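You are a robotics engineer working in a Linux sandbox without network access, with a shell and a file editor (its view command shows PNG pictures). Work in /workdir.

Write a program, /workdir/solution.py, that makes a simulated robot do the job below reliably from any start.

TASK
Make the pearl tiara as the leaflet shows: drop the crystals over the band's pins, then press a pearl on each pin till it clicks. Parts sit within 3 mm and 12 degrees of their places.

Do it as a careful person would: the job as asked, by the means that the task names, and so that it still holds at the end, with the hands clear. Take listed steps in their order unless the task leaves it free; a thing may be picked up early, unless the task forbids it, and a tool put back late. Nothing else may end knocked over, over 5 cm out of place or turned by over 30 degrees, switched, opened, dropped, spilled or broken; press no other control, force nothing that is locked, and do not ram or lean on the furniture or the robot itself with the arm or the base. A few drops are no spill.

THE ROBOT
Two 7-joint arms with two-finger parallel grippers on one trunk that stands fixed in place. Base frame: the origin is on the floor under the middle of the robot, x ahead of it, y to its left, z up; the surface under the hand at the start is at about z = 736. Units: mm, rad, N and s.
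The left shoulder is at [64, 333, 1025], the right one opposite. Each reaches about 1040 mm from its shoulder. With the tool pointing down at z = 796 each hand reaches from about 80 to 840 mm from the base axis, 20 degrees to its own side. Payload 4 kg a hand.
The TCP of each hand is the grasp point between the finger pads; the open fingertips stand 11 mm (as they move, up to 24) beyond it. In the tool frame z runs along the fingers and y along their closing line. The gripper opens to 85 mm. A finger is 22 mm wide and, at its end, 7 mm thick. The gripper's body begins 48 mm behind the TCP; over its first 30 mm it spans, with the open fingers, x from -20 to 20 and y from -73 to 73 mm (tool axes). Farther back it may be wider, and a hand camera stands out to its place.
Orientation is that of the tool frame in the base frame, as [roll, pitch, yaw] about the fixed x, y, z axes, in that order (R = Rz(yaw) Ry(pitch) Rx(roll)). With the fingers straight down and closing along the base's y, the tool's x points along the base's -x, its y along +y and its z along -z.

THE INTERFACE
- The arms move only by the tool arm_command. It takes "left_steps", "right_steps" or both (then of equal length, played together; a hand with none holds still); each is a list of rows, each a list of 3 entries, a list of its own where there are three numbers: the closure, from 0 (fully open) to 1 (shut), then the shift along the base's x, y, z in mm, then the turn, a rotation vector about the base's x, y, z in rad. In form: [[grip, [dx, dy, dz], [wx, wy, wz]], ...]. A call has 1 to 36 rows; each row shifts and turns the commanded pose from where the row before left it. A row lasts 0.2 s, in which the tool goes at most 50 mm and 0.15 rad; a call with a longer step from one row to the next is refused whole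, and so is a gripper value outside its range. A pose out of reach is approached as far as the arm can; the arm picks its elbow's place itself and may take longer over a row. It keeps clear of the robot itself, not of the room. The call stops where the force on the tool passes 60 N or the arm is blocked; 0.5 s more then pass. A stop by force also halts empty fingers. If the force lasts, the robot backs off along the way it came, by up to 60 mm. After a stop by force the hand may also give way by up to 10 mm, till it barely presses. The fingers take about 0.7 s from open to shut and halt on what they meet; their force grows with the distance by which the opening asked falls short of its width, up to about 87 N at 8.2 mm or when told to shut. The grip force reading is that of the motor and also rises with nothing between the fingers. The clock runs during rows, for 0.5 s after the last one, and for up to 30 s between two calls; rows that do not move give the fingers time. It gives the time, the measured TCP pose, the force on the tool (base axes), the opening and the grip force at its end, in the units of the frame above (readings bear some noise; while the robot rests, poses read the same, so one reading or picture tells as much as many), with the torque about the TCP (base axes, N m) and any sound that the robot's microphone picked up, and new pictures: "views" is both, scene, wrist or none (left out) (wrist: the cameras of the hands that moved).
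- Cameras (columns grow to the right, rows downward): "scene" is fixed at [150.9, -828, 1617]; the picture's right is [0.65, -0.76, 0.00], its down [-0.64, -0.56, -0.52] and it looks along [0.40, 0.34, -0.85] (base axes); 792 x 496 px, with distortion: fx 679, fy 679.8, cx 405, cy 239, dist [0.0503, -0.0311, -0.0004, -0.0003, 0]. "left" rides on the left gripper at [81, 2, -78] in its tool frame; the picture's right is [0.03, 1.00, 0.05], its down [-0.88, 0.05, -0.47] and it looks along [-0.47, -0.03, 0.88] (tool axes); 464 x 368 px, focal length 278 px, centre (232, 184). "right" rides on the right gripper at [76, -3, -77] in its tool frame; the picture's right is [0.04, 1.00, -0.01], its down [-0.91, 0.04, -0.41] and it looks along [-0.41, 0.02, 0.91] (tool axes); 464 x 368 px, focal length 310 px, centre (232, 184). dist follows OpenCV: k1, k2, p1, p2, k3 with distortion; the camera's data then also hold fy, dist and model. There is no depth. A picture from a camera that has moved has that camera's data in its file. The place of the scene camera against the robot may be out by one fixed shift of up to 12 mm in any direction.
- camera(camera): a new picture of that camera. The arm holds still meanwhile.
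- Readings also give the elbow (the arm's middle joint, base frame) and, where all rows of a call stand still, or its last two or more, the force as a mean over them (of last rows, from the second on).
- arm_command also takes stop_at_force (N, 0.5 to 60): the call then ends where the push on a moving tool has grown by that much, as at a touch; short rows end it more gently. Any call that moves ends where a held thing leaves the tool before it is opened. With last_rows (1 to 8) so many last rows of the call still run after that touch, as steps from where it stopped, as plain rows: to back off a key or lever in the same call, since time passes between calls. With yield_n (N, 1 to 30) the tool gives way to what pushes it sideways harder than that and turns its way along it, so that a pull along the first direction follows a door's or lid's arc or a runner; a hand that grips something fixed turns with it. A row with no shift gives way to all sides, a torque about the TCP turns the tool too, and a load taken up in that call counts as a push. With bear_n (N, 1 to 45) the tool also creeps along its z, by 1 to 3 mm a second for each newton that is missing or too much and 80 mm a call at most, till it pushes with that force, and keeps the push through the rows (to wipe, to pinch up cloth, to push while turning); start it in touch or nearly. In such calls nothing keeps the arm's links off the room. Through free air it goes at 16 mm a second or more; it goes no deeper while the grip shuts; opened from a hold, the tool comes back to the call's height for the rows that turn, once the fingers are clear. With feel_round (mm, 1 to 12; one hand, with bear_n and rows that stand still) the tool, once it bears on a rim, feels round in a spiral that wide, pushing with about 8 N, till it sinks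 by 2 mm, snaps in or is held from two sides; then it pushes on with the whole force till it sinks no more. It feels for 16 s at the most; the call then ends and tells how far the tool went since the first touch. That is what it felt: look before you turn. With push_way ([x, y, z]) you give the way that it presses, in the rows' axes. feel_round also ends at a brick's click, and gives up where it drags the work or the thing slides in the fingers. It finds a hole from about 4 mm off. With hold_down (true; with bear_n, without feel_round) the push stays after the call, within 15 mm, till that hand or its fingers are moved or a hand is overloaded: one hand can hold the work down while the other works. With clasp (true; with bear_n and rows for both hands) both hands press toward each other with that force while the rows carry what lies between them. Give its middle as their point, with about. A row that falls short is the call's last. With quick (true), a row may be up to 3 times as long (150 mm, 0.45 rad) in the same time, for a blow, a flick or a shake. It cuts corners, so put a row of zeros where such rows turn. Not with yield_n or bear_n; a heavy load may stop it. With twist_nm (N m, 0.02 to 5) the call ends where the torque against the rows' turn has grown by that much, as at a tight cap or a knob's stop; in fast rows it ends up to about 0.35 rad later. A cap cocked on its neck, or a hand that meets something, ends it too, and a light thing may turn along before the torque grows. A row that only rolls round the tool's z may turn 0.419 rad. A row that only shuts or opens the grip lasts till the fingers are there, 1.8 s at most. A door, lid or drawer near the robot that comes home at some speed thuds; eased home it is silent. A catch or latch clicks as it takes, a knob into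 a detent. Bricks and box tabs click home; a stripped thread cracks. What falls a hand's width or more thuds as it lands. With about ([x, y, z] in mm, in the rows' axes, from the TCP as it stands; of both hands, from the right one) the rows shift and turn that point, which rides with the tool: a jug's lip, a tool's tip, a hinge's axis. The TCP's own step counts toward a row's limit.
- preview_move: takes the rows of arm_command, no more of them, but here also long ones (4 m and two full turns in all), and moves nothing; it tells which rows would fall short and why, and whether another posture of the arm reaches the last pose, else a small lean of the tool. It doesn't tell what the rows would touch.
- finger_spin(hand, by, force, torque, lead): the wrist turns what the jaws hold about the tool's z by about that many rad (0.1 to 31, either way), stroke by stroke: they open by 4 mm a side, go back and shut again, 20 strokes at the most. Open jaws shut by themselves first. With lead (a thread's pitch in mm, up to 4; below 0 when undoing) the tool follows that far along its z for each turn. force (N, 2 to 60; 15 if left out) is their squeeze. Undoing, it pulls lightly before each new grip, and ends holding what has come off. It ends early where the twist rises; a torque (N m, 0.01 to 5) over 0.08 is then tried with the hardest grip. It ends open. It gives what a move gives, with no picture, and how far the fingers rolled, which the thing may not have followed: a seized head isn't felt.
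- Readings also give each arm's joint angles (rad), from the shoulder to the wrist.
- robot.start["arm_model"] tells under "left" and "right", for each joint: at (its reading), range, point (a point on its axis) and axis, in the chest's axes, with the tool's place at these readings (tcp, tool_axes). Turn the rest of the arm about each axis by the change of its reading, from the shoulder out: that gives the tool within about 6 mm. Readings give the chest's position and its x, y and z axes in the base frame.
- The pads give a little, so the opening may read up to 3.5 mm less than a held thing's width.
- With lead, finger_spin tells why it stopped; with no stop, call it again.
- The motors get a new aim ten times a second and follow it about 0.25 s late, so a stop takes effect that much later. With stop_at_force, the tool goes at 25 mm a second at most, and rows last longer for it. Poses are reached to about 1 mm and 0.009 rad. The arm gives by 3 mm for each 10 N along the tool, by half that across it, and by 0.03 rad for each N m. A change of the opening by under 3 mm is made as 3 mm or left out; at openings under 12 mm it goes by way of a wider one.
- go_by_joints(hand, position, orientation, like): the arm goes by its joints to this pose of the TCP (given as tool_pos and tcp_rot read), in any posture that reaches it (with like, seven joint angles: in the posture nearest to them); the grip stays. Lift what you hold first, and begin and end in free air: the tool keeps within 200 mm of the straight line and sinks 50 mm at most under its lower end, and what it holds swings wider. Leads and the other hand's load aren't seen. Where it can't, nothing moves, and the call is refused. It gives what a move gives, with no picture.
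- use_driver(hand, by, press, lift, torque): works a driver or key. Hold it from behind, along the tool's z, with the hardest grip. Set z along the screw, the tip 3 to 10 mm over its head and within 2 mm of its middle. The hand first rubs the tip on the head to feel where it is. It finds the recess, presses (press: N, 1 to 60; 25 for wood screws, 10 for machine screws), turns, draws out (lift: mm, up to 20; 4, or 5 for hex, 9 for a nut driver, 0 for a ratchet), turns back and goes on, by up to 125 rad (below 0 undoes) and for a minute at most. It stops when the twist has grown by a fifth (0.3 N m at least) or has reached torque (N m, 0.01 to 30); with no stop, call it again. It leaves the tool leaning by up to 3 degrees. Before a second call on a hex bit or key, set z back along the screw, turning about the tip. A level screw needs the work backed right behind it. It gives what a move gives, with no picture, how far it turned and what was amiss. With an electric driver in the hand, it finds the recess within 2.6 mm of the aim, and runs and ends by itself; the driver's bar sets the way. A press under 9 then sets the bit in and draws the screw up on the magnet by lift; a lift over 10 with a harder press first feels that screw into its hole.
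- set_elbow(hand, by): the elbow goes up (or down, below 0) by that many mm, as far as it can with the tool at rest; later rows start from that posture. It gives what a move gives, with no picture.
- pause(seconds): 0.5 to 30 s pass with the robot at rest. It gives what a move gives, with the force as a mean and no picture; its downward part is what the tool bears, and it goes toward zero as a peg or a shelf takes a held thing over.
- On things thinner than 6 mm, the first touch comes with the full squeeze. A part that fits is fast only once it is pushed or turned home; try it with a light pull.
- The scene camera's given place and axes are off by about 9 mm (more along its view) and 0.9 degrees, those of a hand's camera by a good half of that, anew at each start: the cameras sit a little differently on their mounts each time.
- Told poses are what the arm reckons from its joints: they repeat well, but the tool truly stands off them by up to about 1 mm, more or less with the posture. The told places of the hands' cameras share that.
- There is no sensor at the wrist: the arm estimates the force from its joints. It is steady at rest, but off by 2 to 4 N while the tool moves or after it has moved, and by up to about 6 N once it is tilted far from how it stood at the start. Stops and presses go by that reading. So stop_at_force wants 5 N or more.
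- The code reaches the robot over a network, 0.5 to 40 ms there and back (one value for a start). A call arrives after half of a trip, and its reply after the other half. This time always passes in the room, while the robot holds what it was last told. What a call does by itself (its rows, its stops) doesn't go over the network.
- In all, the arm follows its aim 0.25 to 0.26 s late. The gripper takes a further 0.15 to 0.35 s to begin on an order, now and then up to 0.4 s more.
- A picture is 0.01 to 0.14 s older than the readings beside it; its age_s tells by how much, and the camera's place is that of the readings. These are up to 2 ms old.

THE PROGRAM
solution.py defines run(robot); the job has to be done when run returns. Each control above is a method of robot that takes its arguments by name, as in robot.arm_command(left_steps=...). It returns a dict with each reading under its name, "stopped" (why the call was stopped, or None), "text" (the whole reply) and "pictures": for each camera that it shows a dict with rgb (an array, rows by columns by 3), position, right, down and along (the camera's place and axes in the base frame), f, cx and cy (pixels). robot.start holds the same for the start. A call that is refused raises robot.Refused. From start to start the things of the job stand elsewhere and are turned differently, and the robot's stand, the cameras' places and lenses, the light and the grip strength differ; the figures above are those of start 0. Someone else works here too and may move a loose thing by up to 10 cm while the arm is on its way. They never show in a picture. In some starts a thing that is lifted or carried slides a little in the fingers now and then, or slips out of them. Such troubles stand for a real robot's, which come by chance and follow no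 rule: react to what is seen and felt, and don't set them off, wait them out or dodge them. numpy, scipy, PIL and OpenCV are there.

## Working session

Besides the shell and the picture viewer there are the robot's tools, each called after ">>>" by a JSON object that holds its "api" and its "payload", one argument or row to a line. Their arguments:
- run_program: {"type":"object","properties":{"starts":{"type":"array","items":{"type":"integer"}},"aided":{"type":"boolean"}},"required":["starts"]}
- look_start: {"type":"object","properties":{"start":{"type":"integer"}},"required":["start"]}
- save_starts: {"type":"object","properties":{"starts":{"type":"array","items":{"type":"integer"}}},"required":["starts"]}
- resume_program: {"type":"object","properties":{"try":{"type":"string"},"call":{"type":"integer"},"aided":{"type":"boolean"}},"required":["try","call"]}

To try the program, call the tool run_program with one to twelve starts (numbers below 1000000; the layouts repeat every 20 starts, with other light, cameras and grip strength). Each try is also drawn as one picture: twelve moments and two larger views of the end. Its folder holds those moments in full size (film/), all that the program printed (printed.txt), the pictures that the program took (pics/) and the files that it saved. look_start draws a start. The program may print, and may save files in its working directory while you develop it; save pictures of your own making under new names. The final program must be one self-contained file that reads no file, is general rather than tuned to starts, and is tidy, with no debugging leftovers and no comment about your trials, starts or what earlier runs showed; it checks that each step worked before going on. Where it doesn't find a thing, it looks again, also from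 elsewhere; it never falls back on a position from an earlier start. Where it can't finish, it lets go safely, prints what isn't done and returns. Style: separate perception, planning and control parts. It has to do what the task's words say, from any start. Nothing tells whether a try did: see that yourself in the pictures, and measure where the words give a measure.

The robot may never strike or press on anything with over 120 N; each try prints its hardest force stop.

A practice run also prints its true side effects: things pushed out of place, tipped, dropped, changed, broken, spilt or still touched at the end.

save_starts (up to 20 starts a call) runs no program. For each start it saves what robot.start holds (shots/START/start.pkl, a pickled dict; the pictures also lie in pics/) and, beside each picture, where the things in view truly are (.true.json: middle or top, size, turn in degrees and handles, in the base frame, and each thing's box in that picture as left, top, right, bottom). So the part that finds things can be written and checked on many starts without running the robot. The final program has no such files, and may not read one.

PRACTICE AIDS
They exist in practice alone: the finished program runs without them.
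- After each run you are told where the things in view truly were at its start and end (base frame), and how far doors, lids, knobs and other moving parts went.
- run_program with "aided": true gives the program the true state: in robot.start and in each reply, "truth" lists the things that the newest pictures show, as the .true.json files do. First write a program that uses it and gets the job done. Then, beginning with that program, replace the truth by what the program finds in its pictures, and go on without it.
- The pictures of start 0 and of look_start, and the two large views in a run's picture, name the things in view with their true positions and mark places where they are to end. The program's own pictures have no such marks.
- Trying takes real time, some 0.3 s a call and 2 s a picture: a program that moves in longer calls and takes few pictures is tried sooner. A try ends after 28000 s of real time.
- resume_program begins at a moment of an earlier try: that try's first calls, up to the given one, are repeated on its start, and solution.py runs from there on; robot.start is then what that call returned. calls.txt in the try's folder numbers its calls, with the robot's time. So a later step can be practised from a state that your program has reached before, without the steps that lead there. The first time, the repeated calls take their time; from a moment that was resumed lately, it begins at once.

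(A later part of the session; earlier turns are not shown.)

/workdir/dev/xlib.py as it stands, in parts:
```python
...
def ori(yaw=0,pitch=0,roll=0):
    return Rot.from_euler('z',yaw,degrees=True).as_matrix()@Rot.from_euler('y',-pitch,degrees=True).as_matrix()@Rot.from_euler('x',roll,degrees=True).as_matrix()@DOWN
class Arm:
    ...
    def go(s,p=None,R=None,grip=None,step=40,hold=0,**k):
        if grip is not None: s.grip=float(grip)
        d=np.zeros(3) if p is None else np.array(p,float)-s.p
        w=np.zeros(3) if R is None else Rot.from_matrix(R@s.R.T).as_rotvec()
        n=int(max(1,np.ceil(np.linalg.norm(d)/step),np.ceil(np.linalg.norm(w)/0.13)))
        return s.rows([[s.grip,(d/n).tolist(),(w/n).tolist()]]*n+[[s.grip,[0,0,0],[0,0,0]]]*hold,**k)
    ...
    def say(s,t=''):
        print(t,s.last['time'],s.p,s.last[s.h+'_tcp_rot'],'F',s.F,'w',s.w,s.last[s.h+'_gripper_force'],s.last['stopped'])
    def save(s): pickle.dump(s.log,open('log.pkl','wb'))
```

View /workdir/tmp/a.png

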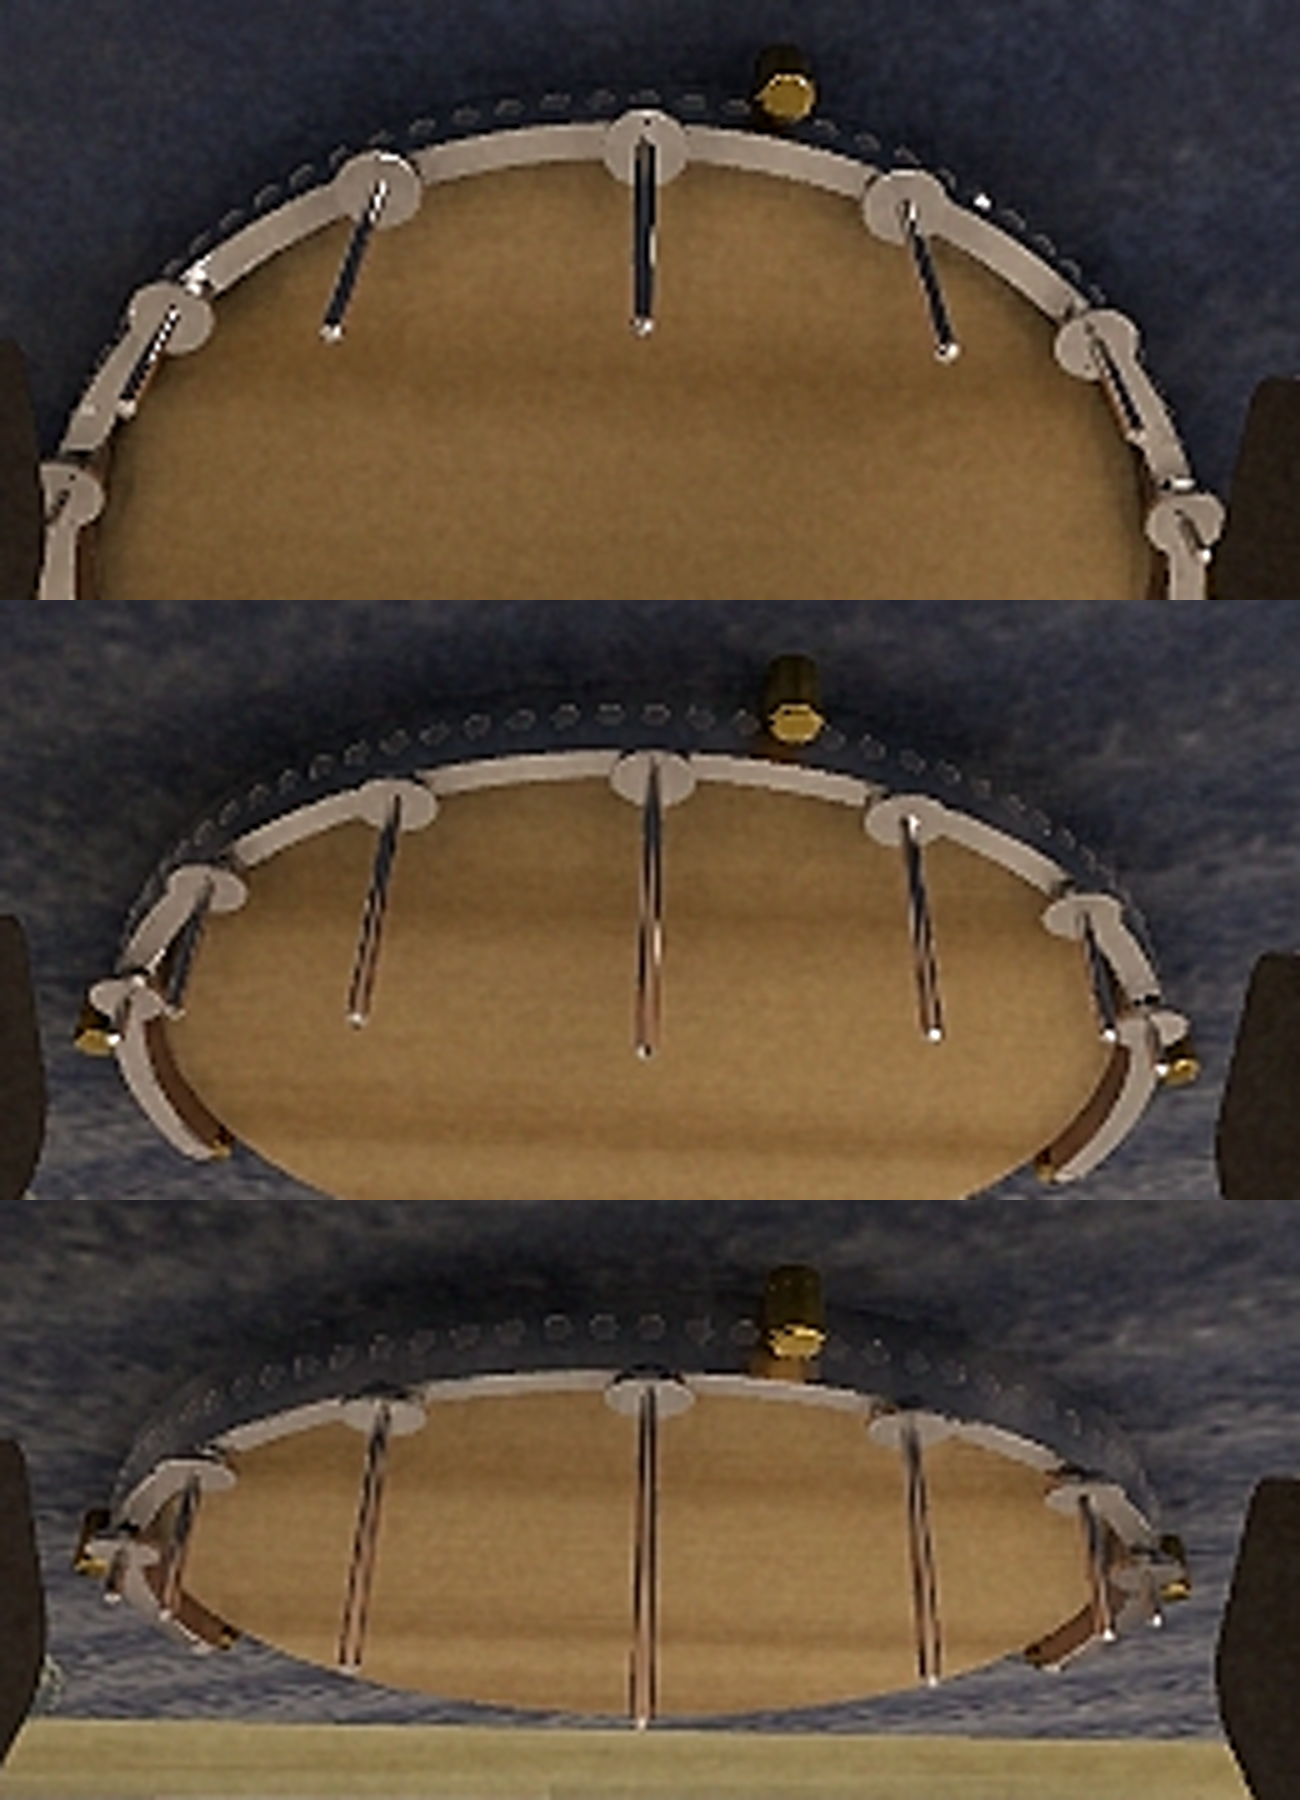

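```bash
cd /workdir && cat >> dev/xlib.py <<'E'
def cam_axes(p): return np.array([p['right'],p['down'],p['along']],float).T
def back(p,uv,z):
    uv=np.atleast_2d(uv).astype(float)
    d=np.c_[(uv[:,0]-p['cx'])/p['f'],(uv[:,1]-p['cy'])/p['f'],np.ones(len(uv))]@cam_axes(p).T
    return p['position']+d*((z-p['position'][2])/d[:,2])[:,None]
def find_mat(p,z=748):
    im=cv2.GaussianBlur(p['rgb'].astype(np.float32),(0,0),1.5)+4
    b=np.log(im[...,2]/im[...,0])
    m=cv2.morphologyEx((b>0.12).astype(np.uint8),cv2.MORPH_OPEN,np.ones((5,5),np.uint8))
    n,lab,st,_=cv2.connectedComponentsWithStats(m)
    big=[i for i in range(1,n) if st[i,4]>0.15*st[1:,4].max()]
    v,u=np.nonzero(np.isin(lab,big))
    P=back(p,np.c_[u,v],z)[:,:2].astype(np.float32)
    (cx,cy),(w,h),a=cv2.minAreaRect(P)
    if w>h: w,h,a=h,w,a+90
    a=(a+90)%180-90
    return np.array([cx,cy,z]),a,w,h
def mount_of(s,h='right'):
    p=s['pictures'][h]; Rt=Rot.from_euler('xyz',s[h+'_tcp_rot']).as_matrix()
    return Rt.T@(p['position']-s[h+'_tool_pos']),Rt.T@cam_axes(p)
def view_pose(m,target,dist,R,down=0.):
    d=m[1]@np.array([0,down,1.]); d/=np.linalg.norm(d)
    return np.array(target)-R@(m[0]+d*dist)
E
cat dev/xlib.py - > solution.py <<'E'
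def run(robot):
    a=Arm(robot); m=mount_of(robot.start)
    def shot(p,R,tag):
        a.go(p,R,hold=1,views='wrist'); a.last['tag']=tag; a.log.append(a.last); a.say(tag); return a.last['pictures']['right']
    a.log.append(robot.start)
    c,yaw,w,h=find_mat(robot.start['pictures']['right']); print(c,yaw,w,h)
    for k in range(2):
        R=ori(yaw,-10); p=shot(view_pose(m,c,360,R),R,'over')
        c,yaw,w,h=find_mat(p); print(c,yaw,w,h)
    fw=np.array([np.cos(np.radians(yaw)),np.sin(np.radians(yaw)),0]); lf=np.cross([0,0,1],fw)
    for side in (-1,1):
        for dx,pit in ((-35,-10),(35,0)):
            R=ori(yaw,pit); shot(view_pose(m,c+side*135*lf+dx*fw,190,R),R,'side')
    t=c-15*fw+[0,0,12]
    for dy,pit,roll,d in ((0,-25,0,170),(0,0,0,170),(0,18,0,170),(45,0,0,170),(80,0,0,170),(45,-20,0,170),(0,-10,20,170),(0,-10,-20,170),(-45,-20,0,170),(-45,0,0,170),(-80,0,0,170)):
        R=ori(yaw+dy,pit,roll); shot(view_pose(m,t,d,R,0.05),R,'band')
        print(a.last['right_joint angles'],[l for l in a.last['text'].split('\n') if 'allow' in l])
    a.save()
E
python3 - <<'E'
import sys,pickle
sys.path.insert(0,'/workdir/dev')
from xlib import *
for i in range(20):
    s=pickle.load(open(f'/workdir/shots/{i}/start.pkl','rb')); print(i,find_mat(s['pictures']['right']))
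E
```

```text
0 (array([ 533.86, -519.69,  748.  ]), -9.010734558105469, 185.13026428222656, 373.46478271484375)
1 (array([ 660.32, -484.26,  748.  ]), 8.519292831420898, 179.5454559326172, 377.8409423828125)
2 (array([ 657.05, -443.71,  748.  ]), 16.69845962524414, 176.79090881347656, 361.5760192871094)
3 (array([ 270.17, -669.33,  748.  ]), 7.554164409637451, 14.489273071289062, 169.03842163085938)
4 (array([ 609.96, -508.19,  748.  ]), 13.400274276733398, 173.24794006347656, 358.0795593261719)
5 (array([ 609.54, -493.98,  748.  ]), 7.8561272621154785, 186.27951049804688, 386.9853515625)
6 (array([ 480.94, -516.79,  748.  ]), -8.786537170410156, 75.72354888916016, 366.547119140625)
7 (array([ 571.59, -526.53,  748.  ]), -4.298042297363281, 180.07920837402344, 370.7003173828125)
8 (array([ 574.35, -507.55,  748.  ]), -14.618255615234375, 177.1243896484375, 365.2160339355469)
9 (array([ 542.61, -460.19,  748.  ]), -6.756172180175781, 68.1770248413086, 241.8369903564453)
10 (array([ 611.68, -394.24,  748.  ]), 31.227144241333008, 11.5208158493042, 45.09898376464844)
11 (array([ 636.53, -417.63,  748.  ]), 4.838452339172363, 100.14579010009766, 336.458984375)
12 (array([ 573.59, -487.11,  748.  ]), -9.274559020996094, 185.27484130859375, 385.162109375)
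13 (array([ 619.8 , -410.85,  748.  ]), 25.60325050354004, 50.396480560302734, 266.0602722167969)
14 (array([ 557.86, -493.32,  748.  ]), -2.9857330322265625, 193.4987335205078, 395.9753723144531)
15 (array([ 311.99, -670.99,  748.  ]), 10.737141609191895, 14.459240913391113, 166.1327667236328)
16 (array([ 658.8 , -440.04,  748.  ]), -6.912010192871094, 184.30690002441406, 377.84332275390625)
17 (array([ 691.99, -419.21,  748.  ]), 8.741118431091309, 180.31785583496094, 379.9992370605469)
18 (array([ 527.47, -487.37,  748.  ]), 5.622444152832031, 117.06544494628906, 381.9074401855469)
19 (array([ 547.35, -510.18,  748.  ]), -4.4150238037109375, 193.87510681152344, 395.0566101074219)
```

>>> {"api": "run_program", "payload": {
  "starts": [0,2,4,7,9,13,17,18],
  "aided": true
}}

```text
start 0: the program ran to its end; ended at 29 s after 17 calls; force stops 0; side effects: none; picture: runs/004_start0/film.png
truly, at the start (base frame, mm): green tiara crystal middle [565.0, -375.0, 752.0], turned -177.0 degrees; green tiara crystal middle [571.0, -620.0, 752.0], turned 111.0 degrees; pink tiara crystal middle [510.0, -682.0, 752.0], turned 65.0 degrees; large blue tiara crystal middle [483.0, -667.0, 753.0], turned 92.0 degrees; large blue tiara crystal middle [422.0, -677.0, 753.0], turned 33.0 degrees; green tiara crystal middle [481.0, -635.0, 752.0], turned -10.0 degrees; pink tiara crystal middle [519.0, -353.0, 752.0], turned -46.0 degrees; green tiara crystal middle [476.0, -324.0, 752.0], turned -145.0 degrees; round tiara pearl middle [493.0, -392.0, 753.0], turned -54.0 degrees; round tiara pearl middle [603.0, -414.0, 753.0], turned 174.0 degrees; round tiara pearl middle [622.0, -368.0, 753.0], turned -105.0 degrees; tiara drop pearl middle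 [478.0, -370.0, 757.0], turned 41.0 degrees; round tiara pearl middle [430.0, -595.0, 753.0], turned -140.0 degrees; round tiara pearl middle [555.0, -668.0, 753.0], turned 152.0 degrees; round tiara pearl middle [539.0, -629.0, 753.0], turned 134.0 degrees; tiara band middle [506.0, -510.0, 768.0], turned -99.0 degrees
truly, at the end (base frame, mm): green tiara crystal middle [565.0, -375.0, 752.0], turned -177.0 degrees; green tiara crystal middle [571.0, -620.0, 752.0], turned 111.0 degrees; pink tiara crystal middle [510.0, -682.0, 752.0], turned 65.0 degrees; large blue tiara crystal middle [483.0, -667.0, 753.0], turned 92.0 degrees; large blue tiara crystal middle [422.0, -677.0, 753.0], turned 33.0 degrees; green tiara crystal middle [481.0, -635.0, 752.0], turned -10.0 degrees; pink tiara crystal middle [519.0, -353.0, 752.0], turned -46.0 degrees; green tiara crystal middle [476.0, -324.0, 752.0], turned -145.0 degrees; round tiara pearl middle [493.0, -392.0, 753.0], turned -54.0 degrees; round tiara pearl middle [603.0, -414.0, 753.0], turned 174.0 degrees; round tiara pearl middle [622.0, -368.0, 753.0], turned -105.0 degrees; tiara drop pearl middle [478.0, -370.0, 757.0], turned 41.0 degrees; round tiara pearl middle [430.0, -595.0, 753.0], turned -140.0 degrees; round tiara pearl middle [555.0, -668.0, 753.0], turned 152.0 degrees; round tiara pearl middle [539.0, -629.0, 753.0], turned 134.0 degrees; tiara band middle [506.0, -510.0, 768.0], turned -99.0 degrees
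e 7.7 [ 534.4 -384.6  843.5] [3.138, -0.171, 2.981] F [ 0.9 -1.4 -0.2] w 85.2 0.1 None
side 8.8 [ 587.1 -393.7  845.1] [3.141, -0.007, 2.979] F [ 0.3 -0.9 -1.5] w 85.2 0.0 None
band 10.4 [ 547.3 -523.2  828.5] [-3.14, -0.435, 2.986] F [-0.9 -2.7 -0.4] w 85.2 0.1 None
[-0.093, 1.098, 0.642, 0.956, -0.4, 1.634, -2.688] ["right joints allow a turn about the tool's z of: [0.524, -6.283]"]
band 11.9 [ 516.5 -518.1  835.9] [3.14, 0.001, 2.984] F [ 1.9 -2.6 -1.8] w 85.2 0.1 None
[-0.002, 0.73, 0.635, 1.656, -0.518, 0.929, -2.464] ["right joints allow a turn about the tool's z of: [1.047, -6.283]"]
band 13.2 [ 493.5 -513.9  831.6] [-3.14, 0.316, 2.984] F [ 1.1  0.  -1. ] w 85.2 0.1 None
[-0.192, 0.534, 0.375, 2.065, -0.845, 0.389, -2.047] ["right joints allow a turn about the tool's z of: [1.222, -6.283]"]
band 15.4 [ 517.9 -519.7  834.9] [3.142, -0.003, -2.519] F [-0.7 -0.5 -0.2] w 85.2 0.0 None
[-0.117, 0.698, 0.443, 1.641, -0.361, 0.887, -1.819] ["right joints allow a turn about the tool's z of: [1.745, -6.109]"]
band 17.1 [ 517.8 -518.   835.8] [3.14, 0.002, -1.897] F [ 0.  -0.3  0.7] w 85.2 0.1 None
[-0.23, 0.675, 0.26, 1.639, -0.216, 0.857, -1.319] ["right joints allow a turn about the tool's z of: [2.443, -5.411]"]
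band 19.1 [ 538.3 -503.1  830.2] [-3.137, -0.347, -2.519] F [-0.7 -1.7 -0.2] w 85.2 0.1 None
[0.106, 0.904, 0.583, 1.349, -0.176, 1.194, -2.108] ["right joints allow a turn about the tool's z of: [1.571, -5.934]"]
band 21.4 [ 524.6 -546.5  829.9] [2.796, -0.174, 2.987] F [ 1.4  0.4 -1.5] w 85.2 0.0 None
[-0.321, 0.948, 0.541, 1.244, -0.632, 1.443, -2.377] ["right joints allow a turn about the tool's z of: [0.873, -6.283]"]
band 23.3 [ 532.9 -493.9  830.2] [-2.794, -0.176, 2.984] F [ 0.5  0.  -1.9] w 85.2 0.0 None
[0.314, 0.923, 0.817, 1.485, -0.288, 1.073, -2.813] ["right joints allow a turn about the tool's z of: [0.873, -6.283]"]
band 25.7 [ 531.5 -537.4  830.2] [3.14, -0.347, 2.195] F [ 0.8 -0.4 -1. ] w 85.2 0.0 None
[-0.08, 1.089, 0.991, 1.196, -0.859, 1.63, -3.063] ["right joints allow a turn about the tool's z of: [0.0, -6.283]"]
band 27.0 [ 515.9 -517.6  835.4] [3.14, 0.0, 2.201] F [ 0.8 -2.  -0.8] w 85.2 0.1 None
[0.232, 0.918, 1.122, 1.667, -0.899, 1.157, -2.948] ["right joints allow a turn about the tool's z of: [0.175, -6.283]"]
band 28.9 [ 516.  -516.2  834.7] [-3.136, 0.002, 1.812] F [ 2.3 -1.6  0.4] w 85.2 0.0 None
[0.283, 1.545, 1.969, 1.667, -1.496, 1.962, -3.067] ["right joints allow a turn about the tool's z of: [0.0, -6.109]"]

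start 2: the program ran to its end; ended at 31 s after 17 calls; force stops 0; side effects: none; picture: runs/004_start2/film.png
truly, at the start (base frame, mm): green tiara crystal middle [703.0, -302.0, 756.0], turned 26.0 degrees; green tiara crystal middle [649.0, -263.0, 756.0], turned 58.0 degrees; pink tiara crystal middle [601.0, -323.0, 756.0], turned -7.0 degrees; large blue tiara crystal middle [711.0, -593.0, 758.0], turned -90.0 degrees; large blue tiara crystal middle [706.0, -528.0, 758.0], turned -132.0 degrees; green tiara crystal middle [659.0, -546.0, 756.0], turned -91.0 degrees; pink tiara crystal middle [777.0, -534.0, 756.0], turned -35.0 degrees; green tiara crystal middle [636.0, -633.0, 756.0], turned 129.0 degrees; round tiara pearl middle [626.0, -340.0, 758.0], turned 144.0 degrees; round tiara pearl middle [608.0, -298.0, 758.0], turned 152.0 degrees; round tiara pearl middle [536.0, -303.0, 758.0], turned 130.0 degrees; tiara drop pearl middle [568.0, -351.0, 762.0], turned 163.0 degrees; round tiara pearl middle [757.0, -593.0, 758.0], turned -18.0 degrees; round tiara pearl middle [670.0, -626.0, 758.0], turned -167.0 degrees; round tiara pearl middle [618.0, -594.0, 758.0], turned 47.0 degrees; tiara band middle [641.0, -453.0, 773.0], turned -73.0 degrees
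truly, at the end (base frame, mm): green tiara crystal middle [703.0, -302.0, 756.0], turned 26.0 degrees; green tiara crystal middle [649.0, -263.0, 756.0], turned 58.0 degrees; pink tiara crystal middle [601.0, -323.0, 756.0], turned -7.0 degrees; large blue tiara crystal middle [711.0, -593.0, 758.0], turned -90.0 degrees; large blue tiara crystal middle [706.0, -528.0, 758.0], turned -132.0 degrees; green tiara crystal middle [659.0, -546.0, 756.0], turned -91.0 degrees; pink tiara crystal middle [777.0, -534.0, 756.0], turned -35.0 degrees; green tiara crystal middle [636.0, -633.0, 756.0], turned 129.0 degrees; round tiara pearl middle [626.0, -340.0, 758.0], turned 144.0 degrees; round tiara pearl middle [608.0, -298.0, 758.0], turned 152.0 degrees; round tiara pearl middle [536.0, -303.0, 758.0], turned 130.0 degrees; tiara drop pearl middle [568.0, -351.0, 762.0], turned 163.0 degrees; round tiara pearl middle [757.0, -593.0, 758.0], turned -18.0 degrees; round tiara pearl middle [670.0, -626.0, 758.0], turned -167.0 degrees; round tiara pearl middle [618.0, -594.0, 758.0], turned 47.0 degrees; tiara band middle [641.0, -453.0, 773.0], turned -73.0 degrees
e 8.1 [ 602.7 -306.4  843. ] [-3.14, -0.175, -2.85] F [ 1.2 -0.3  0. ] w 85.3 0.0 None
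side 9.2 [ 653.5 -291.1  846.2] [3.142, -0.003, -2.852] F [-0.7  1.   0.7] w 85.3 0.0 None
band 11.5 [ 672.8 -416.5  827.8] [3.138, -0.398, -2.841] F [ 0.9  1.3 -0.4] w 85.3 0.1 None
[-0.054, 1.421, 0.67, 0.056, -0.503, 2.044, -2.705] ["right joints allow a turn about the tool's z of: [0.349, -5.76]"]
band 13.6 [ 645.4 -435.7  837. ] [-3.138, -0.004, -2.845] F [ 0.3  1.3 -0.1] w 85.3 0.0 None
[0.07, 0.899, 0.513, 1.225, -0.435, 1.126, -2.381] ["right joints allow a turn about the tool's z of: [0.873, -6.283]"]
band 14.9 [ 621.8 -444.2  833.6] [3.14, 0.319, -2.852] F [ 0.9  0.5 -0.5] w 85.3 0.0 None
[-0.098, 0.7, 0.312, 1.676, -0.681, 0.63, -2.012] ["right joints allow a turn about the tool's z of: [1.222, -6.283]"]
band 17.1 [ 636.  -438.7  835.5] [3.14, -0.001, -2.066] F [0.6 1.4 1. ] w 85.3 0.1 None
[-0.024, 0.857, 0.325, 1.262, -0.278, 1.068, -1.689] ["right joints allow a turn about the tool's z of: [1.745, -5.585]"]
band 18.8 [ 632.4 -445.7  836.4] [3.14, -0.007, -1.447] F [-0.2  1.4  0.3] w 85.3 0.0 None
[-0.106, 0.84, 0.178, 1.271, -0.147, 1.042, -1.147] ["right joints allow a turn about the tool's z of: [2.443, -4.887]"]
band 20.8 [ 647.2 -415.8  829.7] [-3.137, -0.347, -2.065] F [-0.3  0.9 -0.2] w 85.3 0.1 None
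[0.218, 1.019, 0.497, 1.038, -0.103, 1.283, -1.939] ["right joints allow a turn about the tool's z of: [1.222, -5.585]"]
band 23.1 [ 666.1 -458.1  834.8] [2.792, -0.169, -2.852] F [-0.4  0.8  0.9] w 85.3 0.1 None
[-0.246, 1.279, 0.38, 0.379, -0.541, 1.854, -2.519] ["right joints allow a turn about the tool's z of: [0.524, -5.76]"]
band 25.1 [ 648.8 -408.   825. ] [-2.791, -0.176, -2.846] F [ 1.   0.9 -0.5] w 85.3 0.1 None
[0.374, 1.009, 0.682, 1.197, -0.195, 1.11, -2.677] ["right joints allow a turn about the tool's z of: [0.349, -6.283]"]
band 28.2 [ 670.7 -444.4  828.6] [-3.096, -0.3, 2.773] F [0.6 1.1 0.2] w 85.3 0.1 None
[0.016, 1.421, 1.621, 0.438, -1.482, 2.023, -3.054] ["right joints allow a turn about the tool's z of: [0.0, -6.109]"]
band 29.7 [ 653.7 -440.3  836.6] [3.14, -0.003, 2.654] F [-0.9  0.2 -0.3] w 85.3 0.1 None
[0.342, 1.337, 1.604, 1.196, -1.363, 1.689, -2.761] ["right joints allow a turn about the tool's z of: [0.175, -6.283]"]
band 30.8 [ 655.8 -444.4  836.2] [-3.14, -0.002, 2.344] F [-1.   0.8 -0.6] w 85.3 0.0 None
[0.328, 1.405, 1.726, 1.182, -1.473, 1.777, -3.061] ["right joints allow a turn about the tool's z of: [0.0, -6.109]"]

start 4: the program ran to its end; ended at 30 s after 17 calls; force stops 0; side effects: none; picture: runs/004_start4/film.png
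truly, at the start (base frame, mm): green tiara crystal middle [583.0, -399.0, 756.0], turned -102.0 degrees; green tiara crystal middle [573.0, -665.0, 756.0], turned 92.0 degrees; pink tiara crystal middle [608.0, -680.0, 756.0], turned -128.0 degrees; large blue tiara crystal middle [530.0, -346.0, 757.0], turned -51.0 degrees; large blue tiara crystal middle [557.0, -619.0, 757.0], turned -88.0 degrees; green tiara crystal middle [502.0, -342.0, 756.0], turned -50.0 degrees; pink tiara crystal middle [666.0, -602.0, 756.0], turned 5.0 degrees; green tiara crystal middle [638.0, -660.0, 756.0], turned -169.0 degrees; round tiara pearl middle [630.0, -371.0, 757.0], turned 15.0 degrees; round tiara pearl middle [719.0, -582.0, 757.0], turned 135.0 degrees; round tiara pearl middle [604.0, -636.0, 757.0], turned -19.0 degrees; tiara drop pearl middle [519.0, -437.0, 761.0], turned -155.0 degrees; round tiara pearl middle [629.0, -342.0, 757.0], turned -1.0 degrees; round tiara pearl middle [714.0, -623.0, 757.0], turned -158.0 degrees; round tiara pearl middle [566.0, -374.0, 757.0], turned -171.0 degrees; tiara band middle [589.0, -507.0, 772.0], turned -77.0 degrees
truly, at the end (base frame, mm): green tiara crystal middle [583.0, -399.0, 756.0], turned -102.0 degrees; green tiara crystal middle [573.0, -665.0, 756.0], turned 92.0 degrees; pink tiara crystal middle [608.0, -680.0, 756.0], turned -128.0 degrees; large blue tiara crystal middle [530.0, -346.0, 757.0], turned -51.0 degrees; large blue tiara crystal middle [557.0, -619.0, 757.0], turned -88.0 degrees; green tiara crystal middle [502.0, -342.0, 756.0], turned -50.0 degrees; pink tiara crystal middle [666.0, -602.0, 756.0], turned 5.0 degrees; green tiara crystal middle [638.0, -660.0, 756.0], turned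 -169.0 degrees; round tiara pearl middle [630.0, -371.0, 757.0], turned 15.0 degrees; round tiara pearl middle [719.0, -582.0, 757.0], turned 135.0 degrees; round tiara pearl middle [604.0, -636.0, 757.0], turned -19.0 degrees; tiara drop pearl middle [519.0, -437.0, 761.0], turned -155.0 degrees; round tiara pearl middle [629.0, -342.0, 757.0], turned -1.0 degrees; round tiara pearl middle [714.0, -623.0, 757.0], turned -158.0 degrees; round tiara pearl middle [566.0, -374.0, 757.0], turned -171.0 degrees; tiara band middle [589.0, -507.0, 772.0], turned -77.0 degrees
None
side 7.6 [ 564.4 -381.8  839.9] [-3.14, -0.171, -2.906] F [ 0.3 -0.3  0.1] w 85.2 0.0 None
side 8.8 [ 616.8 -369.9  840. ] [3.136, -0.002, -2.904] F [0.7 0.  0.7] w 85.2 0.1 None
band 10.4 [ 628.2 -505.6  822.2] [-3.142, -0.44, -2.903] F [1.9 0.3 0.7] w 85.2 0.0 None
[-0.077, 1.283, 0.644, 0.49, -0.367, 1.82, -2.519] ["right joints allow a turn about the tool's z of: [0.524, -5.76]"]
band 12.1 [ 600.8 -511.4  830.7] [3.141, 0.003, -2.911] F [-0.1  0.   0.3] w 85.2 0.0 None
[-0.023, 0.867, 0.579, 1.351, -0.499, 1.066, -2.232] ["right joints allow a turn about the tool's z of: [1.047, -6.283]"]
band 13.4 [ 578.3 -517.4  827.8] [-3.14, 0.313, -2.91] F [ 0.1 -0.3 -0.7] w 85.2 0.0 None
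[-0.22, 0.688, 0.367, 1.738, -0.768, 0.644, -1.827] ["right joints allow a turn about the tool's z of: [1.396, -6.283]"]
band 15.5 [ 599.9 -509.4  830.2] [3.138, -0.002, -2.119] F [0.9 0.7 0.5] w 85.2 0.0 None
[-0.115, 0.838, 0.391, 1.346, -0.337, 1.028, -1.555] ["right joints allow a turn about the tool's z of: [1.92, -5.411]"]
band 17.2 [ 599.4 -508.6  830.6] [-3.138, 0.0, -1.508] F [ 0.  -0.4  0.4] w 85.2 0.0 None
[-0.194, 0.817, 0.239, 1.351, -0.209, 0.995, -1.035] ["right joints allow a turn about the tool's z of: [2.443, -4.887]"]
band 19.3 [ 612.4 -489.6  825.2] [-3.14, -0.348, -2.124] F [-0.1 -1.7  0.7] w 85.2 0.0 None
[0.148, 0.984, 0.578, 1.175, -0.155, 1.19, -1.833] ["right joints allow a turn about the tool's z of: [1.571, -5.585]"]
band 21.6 [ 617.1 -532.8  824.5] [2.793, -0.173, -2.908] F [ 0.7 -0.5 -0.1] w 85.2 0.0 None
[-0.311, 1.201, 0.49, 0.632, -0.576, 1.749, -2.34] ["right joints allow a turn about the tool's z of: [0.698, -5.76]"]
band 23.6 [ 605.6 -485.5  825. ] [-2.794, -0.173, -2.909] F [ 0.5 -0.1  0.6] w 85.2 0.1 None
[0.325, 0.97, 0.787, 1.368, -0.283, 1.0, -2.527] ["right joints allow a turn about the tool's z of: [0.698, -6.283]"]
band 26.0 [ 618.2 -526.9  825. ] [3.138, -0.351, 2.592] F [-0.3  0.5  0. ] w 85.2 0.0 None
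[-0.164, 1.244, 0.857, 0.634, -0.778, 1.81, -3.06] ["right joints allow a turn about the tool's z of: [0.0, -6.283]"]
band 27.4 [ 598.3 -513.7  830.9] [-3.136, -0.002, 2.59] F [ 0.6 -0.3  0.3] w 85.2 0.0 None
[0.133, 0.974, 0.941, 1.36, -0.792, 1.204, -2.82] ["right joints allow a turn about the tool's z of: [0.349, -6.283]"]
band 29.5 [ 596.  -512.9  829.6] [3.142, 0.003, 2.082] F [ 0.6  0.5 -0.3] w 85.2 0.0 None
[0.253, 1.499, 1.874, 1.382, -1.555, 1.878, -3.058] ["right joints allow a turn about the tool's z of: [0.0, -6.109]"]

start 7: the program ran to its end; ended at 29 s after 17 calls; force stops 0; side effects: none; picture: runs/004_start7/film.png
truly, at the start (base frame, mm): green tiara crystal middle [491.0, -344.0, 762.0], turned 70.0 degrees; green tiara crystal middle [549.0, -387.0, 762.0], turned -55.0 degrees; pink tiara crystal middle [525.0, -366.0, 762.0], turned 166.0 degrees; large blue tiara crystal middle [566.0, -618.0, 764.0], turned -175.0 degrees; large blue tiara crystal middle [521.0, -635.0, 764.0], turned -41.0 degrees; green tiara crystal middle [626.0, -339.0, 762.0], turned -144.0 degrees; pink tiara crystal middle [586.0, -663.0, 762.0], turned -158.0 degrees; green tiara crystal middle [580.0, -376.0, 762.0], turned -68.0 degrees; round tiara pearl middle [471.0, -687.0, 764.0], turned -175.0 degrees; round tiara pearl middle [498.0, -605.0, 764.0], turned -118.0 degrees; round tiara pearl middle [624.0, -388.0, 764.0], turned -167.0 degrees; tiara drop pearl middle [490.0, -395.0, 768.0], turned -90.0 degrees; round tiara pearl middle [600.0, -632.0, 764.0], turned 9.0 degrees; round tiara pearl middle [625.0, -676.0, 764.0], turned 96.0 degrees; round tiara pearl middle [527.0, -669.0, 764.0], turned 50.0 degrees;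 blue petal stone middle [534.0, 19.0, 763.0], turned 129.0 degrees
truly, at the end (base frame, mm): green tiara crystal middle [491.0, -344.0, 762.0], turned 70.0 degrees; green tiara crystal middle [549.0, -387.0, 762.0], turned -55.0 degrees; pink tiara crystal middle [525.0, -366.0, 762.0], turned 166.0 degrees; large blue tiara crystal middle [566.0, -618.0, 764.0], turned -175.0 degrees; large blue tiara crystal middle [521.0, -635.0, 764.0], turned -41.0 degrees; green tiara crystal middle [626.0, -339.0, 762.0], turned -144.0 degrees; pink tiara crystal middle [586.0, -663.0, 762.0], turned -158.0 degrees; green tiara crystal middle [580.0, -376.0, 762.0], turned -68.0 degrees; round tiara pearl middle [471.0, -687.0, 764.0], turned -175.0 degrees; round tiara pearl middle [498.0, -605.0, 764.0], turned -118.0 degrees; round tiara pearl middle [624.0, -388.0, 764.0], turned -167.0 degrees; tiara drop pearl middle [490.0, -395.0, 768.0], turned -90.0 degrees; round tiara pearl middle [600.0, -632.0, 764.0], turned 9.0 degrees; round tiara pearl middle [625.0, -676.0, 764.0], turned 96.0 degrees; round tiara pearl middle [527.0, -669.0, 764.0], turned 50.0 degrees; tiara band middle [540.0, -518.0, 779.0], turned -94.0 degrees
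one
side 8.2 [ 569.4 -399.7  837.9] [-3.138, -0.173, 3.065] F [ 0.  -1.1  0.8] w 85.2 0.0 None
side 9.3 [ 624.1 -403.9  840.3] [3.14, -0.002, 3.067] F [ 0.4 -1.5  0.8] w 85.2 0.0 None
band 10.8 [ 592.5 -536.3  819.6] [-3.138, -0.438, 3.061] F [-0.8 -1.8  0.2] w 85.2 0.0 None
[-0.134, 1.246, 0.723, 0.634, -0.49, 1.798, -2.672] ["right joints allow a turn about the tool's z of: [0.349, -6.109]"]
band 12.4 [ 564.5 -533.2  830.5] [3.14, 0.006, 3.063] F [ 0.9 -1.4  1.8] w 85.2 0.0 None
[0.016, 0.855, 0.735, 1.47, -0.627, 1.056, -2.36] ["right joints allow a turn about the tool's z of: [0.873, -6.283]"]
band 13.8 [ 541.5 -532.6  830.5] [3.142, 0.312, 3.068] F [-0.3 -0.8  0.7] w 85.2 0.1 None
[-0.099, 0.648, 0.546, 1.885, -0.918, 0.576, -1.946] ["right joints allow a turn about the tool's z of: [1.222, -6.283]"]
band 15.9 [ 567.7 -524.3  830.2] [3.14, -0.004, -2.436] F [-0.7 -2.   0.4] w 85.2 0.1 None
[-0.056, 0.815, 0.555, 1.457, -0.469, 1.007, -1.712] ["right joints allow a turn about the tool's z of: [1.745, -5.76]"]
band 17.7 [ 564.  -515.9  831. ] [3.14, -0.002, -1.82] F [ 0.3 -1.   0.9] w 85.2 0.1 None
[-0.124, 0.775, 0.401, 1.482, -0.339, 0.955, -1.201] ["right joints allow a turn about the tool's z of: [2.269, -5.236]"]
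band 19.6 [ 585.1 -508.9  821.7] [-3.14, -0.349, -2.435] F [ 0.3 -0.2  0.3] w 85.2 0.1 None
[0.131, 1.026, 0.7, 1.159, -0.295, 1.29, -1.986] ["right joints allow a turn about the tool's z of: [1.396, -5.76]"]
band 21.9 [ 572.9 -559.   821.7] [2.796, -0.169, 3.058] F [ 0.3 -0.9 -0.9] w 85.2 0.0 None
[-0.311, 1.086, 0.621, 0.979, -0.714, 1.587, -2.384] ["right joints allow a turn about the tool's z of: [0.698, -6.109]"]
band 23.9 [ 578.2 -509.5  825.7] [-2.794, -0.178, 3.067] F [ 0.7 -0.6  0.9] w 85.2 0.1 None
[0.3, 1.033, 0.916, 1.321, -0.407, 1.154, -2.672] ["right joints allow a turn about the tool's z of: [0.698, -6.283]"]
band 26.2 [ 569.6 -556.9  822. ] [-3.141, -0.349, 2.276] F [ 1.2 -1.2 -1.3] w 85.2 0.1 None
[-0.124, 1.225, 1.112, 0.946, -0.991, 1.778, -3.06] ["right joints allow a turn about the tool's z of: [0.0, -6.283]"]
band 27.6 [ 555.1 -537.9  831.5] [-3.141, 0.0, 2.28] F [-1.1 -1.3  0.5] w 85.2 0.0 None
[0.204, 1.063, 1.241, 1.499, -1.023, 1.321, -2.864] ["right joints allow a turn about the tool's z of: [0.175, -6.283]"]
band 29.4 [ 550.2 -537.   830.2] [3.137, 0.0, 1.913] F [-0.4 -1.4  0.2] w 85.2 0.0 None
[0.239, 1.473, 1.847, 1.527, -1.487, 1.85, -3.058] ["right joints allow a turn about the tool's z of: [0.0, -6.109]"]

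start 9: the program ran to its end; ended at 29 s after 17 calls; force stops 0; side effects: none; picture: runs/004_start9/film.png
truly, at the start (base frame, mm): green tiara crystal middle [559.0, -640.0, 752.0], turned 26.0 degrees; green tiara crystal middle [490.0, -596.0, 752.0], turned 7.0 degrees; pink tiara crystal middle [683.0, -324.0, 752.0], turned 85.0 degrees; large blue tiara crystal middle [555.0, -343.0, 753.0], turned -88.0 degrees; large blue tiara crystal middle [583.0, -574.0, 753.0], turned -139.0 degrees; green tiara crystal middle [621.0, -612.0, 752.0], turned 28.0 degrees; pink tiara crystal middle [543.0, -579.0, 752.0], turned 24.0 degrees; green tiara crystal middle [629.0, -651.0, 752.0], turned 129.0 degrees; round tiara pearl middle [624.0, -382.0, 753.0], turned -167.0 degrees; round tiara pearl middle [575.0, -301.0, 753.0], turned 60.0 degrees; round tiara pearl middle [528.0, -291.0, 753.0], turned -47.0 degrees; tiara drop pearl middle [520.0, -350.0, 757.0], turned -136.0 degrees; round tiara pearl middle [675.0, -349.0, 753.0], turned -141.0 degrees; round tiara pearl middle [598.0, -622.0, 753.0], turned 84.0 degrees; round tiara pearl middle [512.0, -632.0, 753.0], turned -71.0 degrees; green leaf stone middle [397.0, -63.0, 753.0], turned -80.0 degrees
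truly, at the end (base frame, mm): green tiara crystal middle [559.0, -640.0, 752.0], turned 26.0 degrees; green tiara crystal middle [490.0, -596.0, 752.0], turned 7.0 degrees; pink tiara crystal middle [683.0, -324.0, 752.0], turned 85.0 degrees; large blue tiara crystal middle [555.0, -343.0, 753.0], turned -88.0 degrees; large blue tiara crystal middle [583.0, -574.0, 753.0], turned -139.0 degrees; green tiara crystal middle [621.0, -612.0, 752.0], turned 28.0 degrees; pink tiara crystal middle [543.0, -579.0, 752.0], turned 24.0 degrees; green tiara crystal middle [629.0, -651.0, 752.0], turned 129.0 degrees; round tiara pearl middle [624.0, -382.0, 753.0], turned -167.0 degrees; round tiara pearl middle [575.0, -301.0, 753.0], turned 60.0 degrees; round tiara pearl middle [528.0, -291.0, 753.0], turned -47.0 degrees; tiara drop pearl middle [520.0, -350.0, 757.0], turned -136.0 degrees; round tiara pearl middle [675.0, -349.0, 753.0], turned -141.0 degrees; round tiara pearl middle [598.0, -622.0, 753.0], turned 84.0 degrees; round tiara pearl middle [512.0, -632.0, 753.0], turned -71.0 degrees; tiara band middle [570.0, -476.0, 768.0], turned -96.0 degrees
.1 None
side 8.2 [ 591.2 -366.5  846.6] [-3.14, -0.171, 3.028] F [-0.7  0.2 -0.2] w 85.2 0.1 None
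side 9.3 [ 644.  -372.7  848.7] [-3.142, -0.002, 3.03] F [-0.7 -2.1  0.7] w 85.2 0.1 None
band 10.9 [ 611.2 -503.9  830.1] [3.14, -0.429, 3.032] F [-0.9 -0.5  0.6] w 85.2 0.1 None
[-0.093, 1.274, 0.836, 0.55, -0.63, 1.883, -2.74] ["right joints allow a turn about the tool's z of: [0.349, -6.109]"]
band 12.6 [ 578.8 -500.5  838.6] [-3.138, -0.005, 3.03] F [-0.7 -0.3 -0.9] w 85.2 0.1 None
[0.155, 0.906, 0.899, 1.447, -0.733, 1.15, -2.393] ["right joints allow a turn about the tool's z of: [0.873, -6.283]"]
band 13.9 [ 554.4 -497.4  835.2] [3.138, 0.317, 3.03] F [-1.   0.9  0.8] w 85.2 0.1 None
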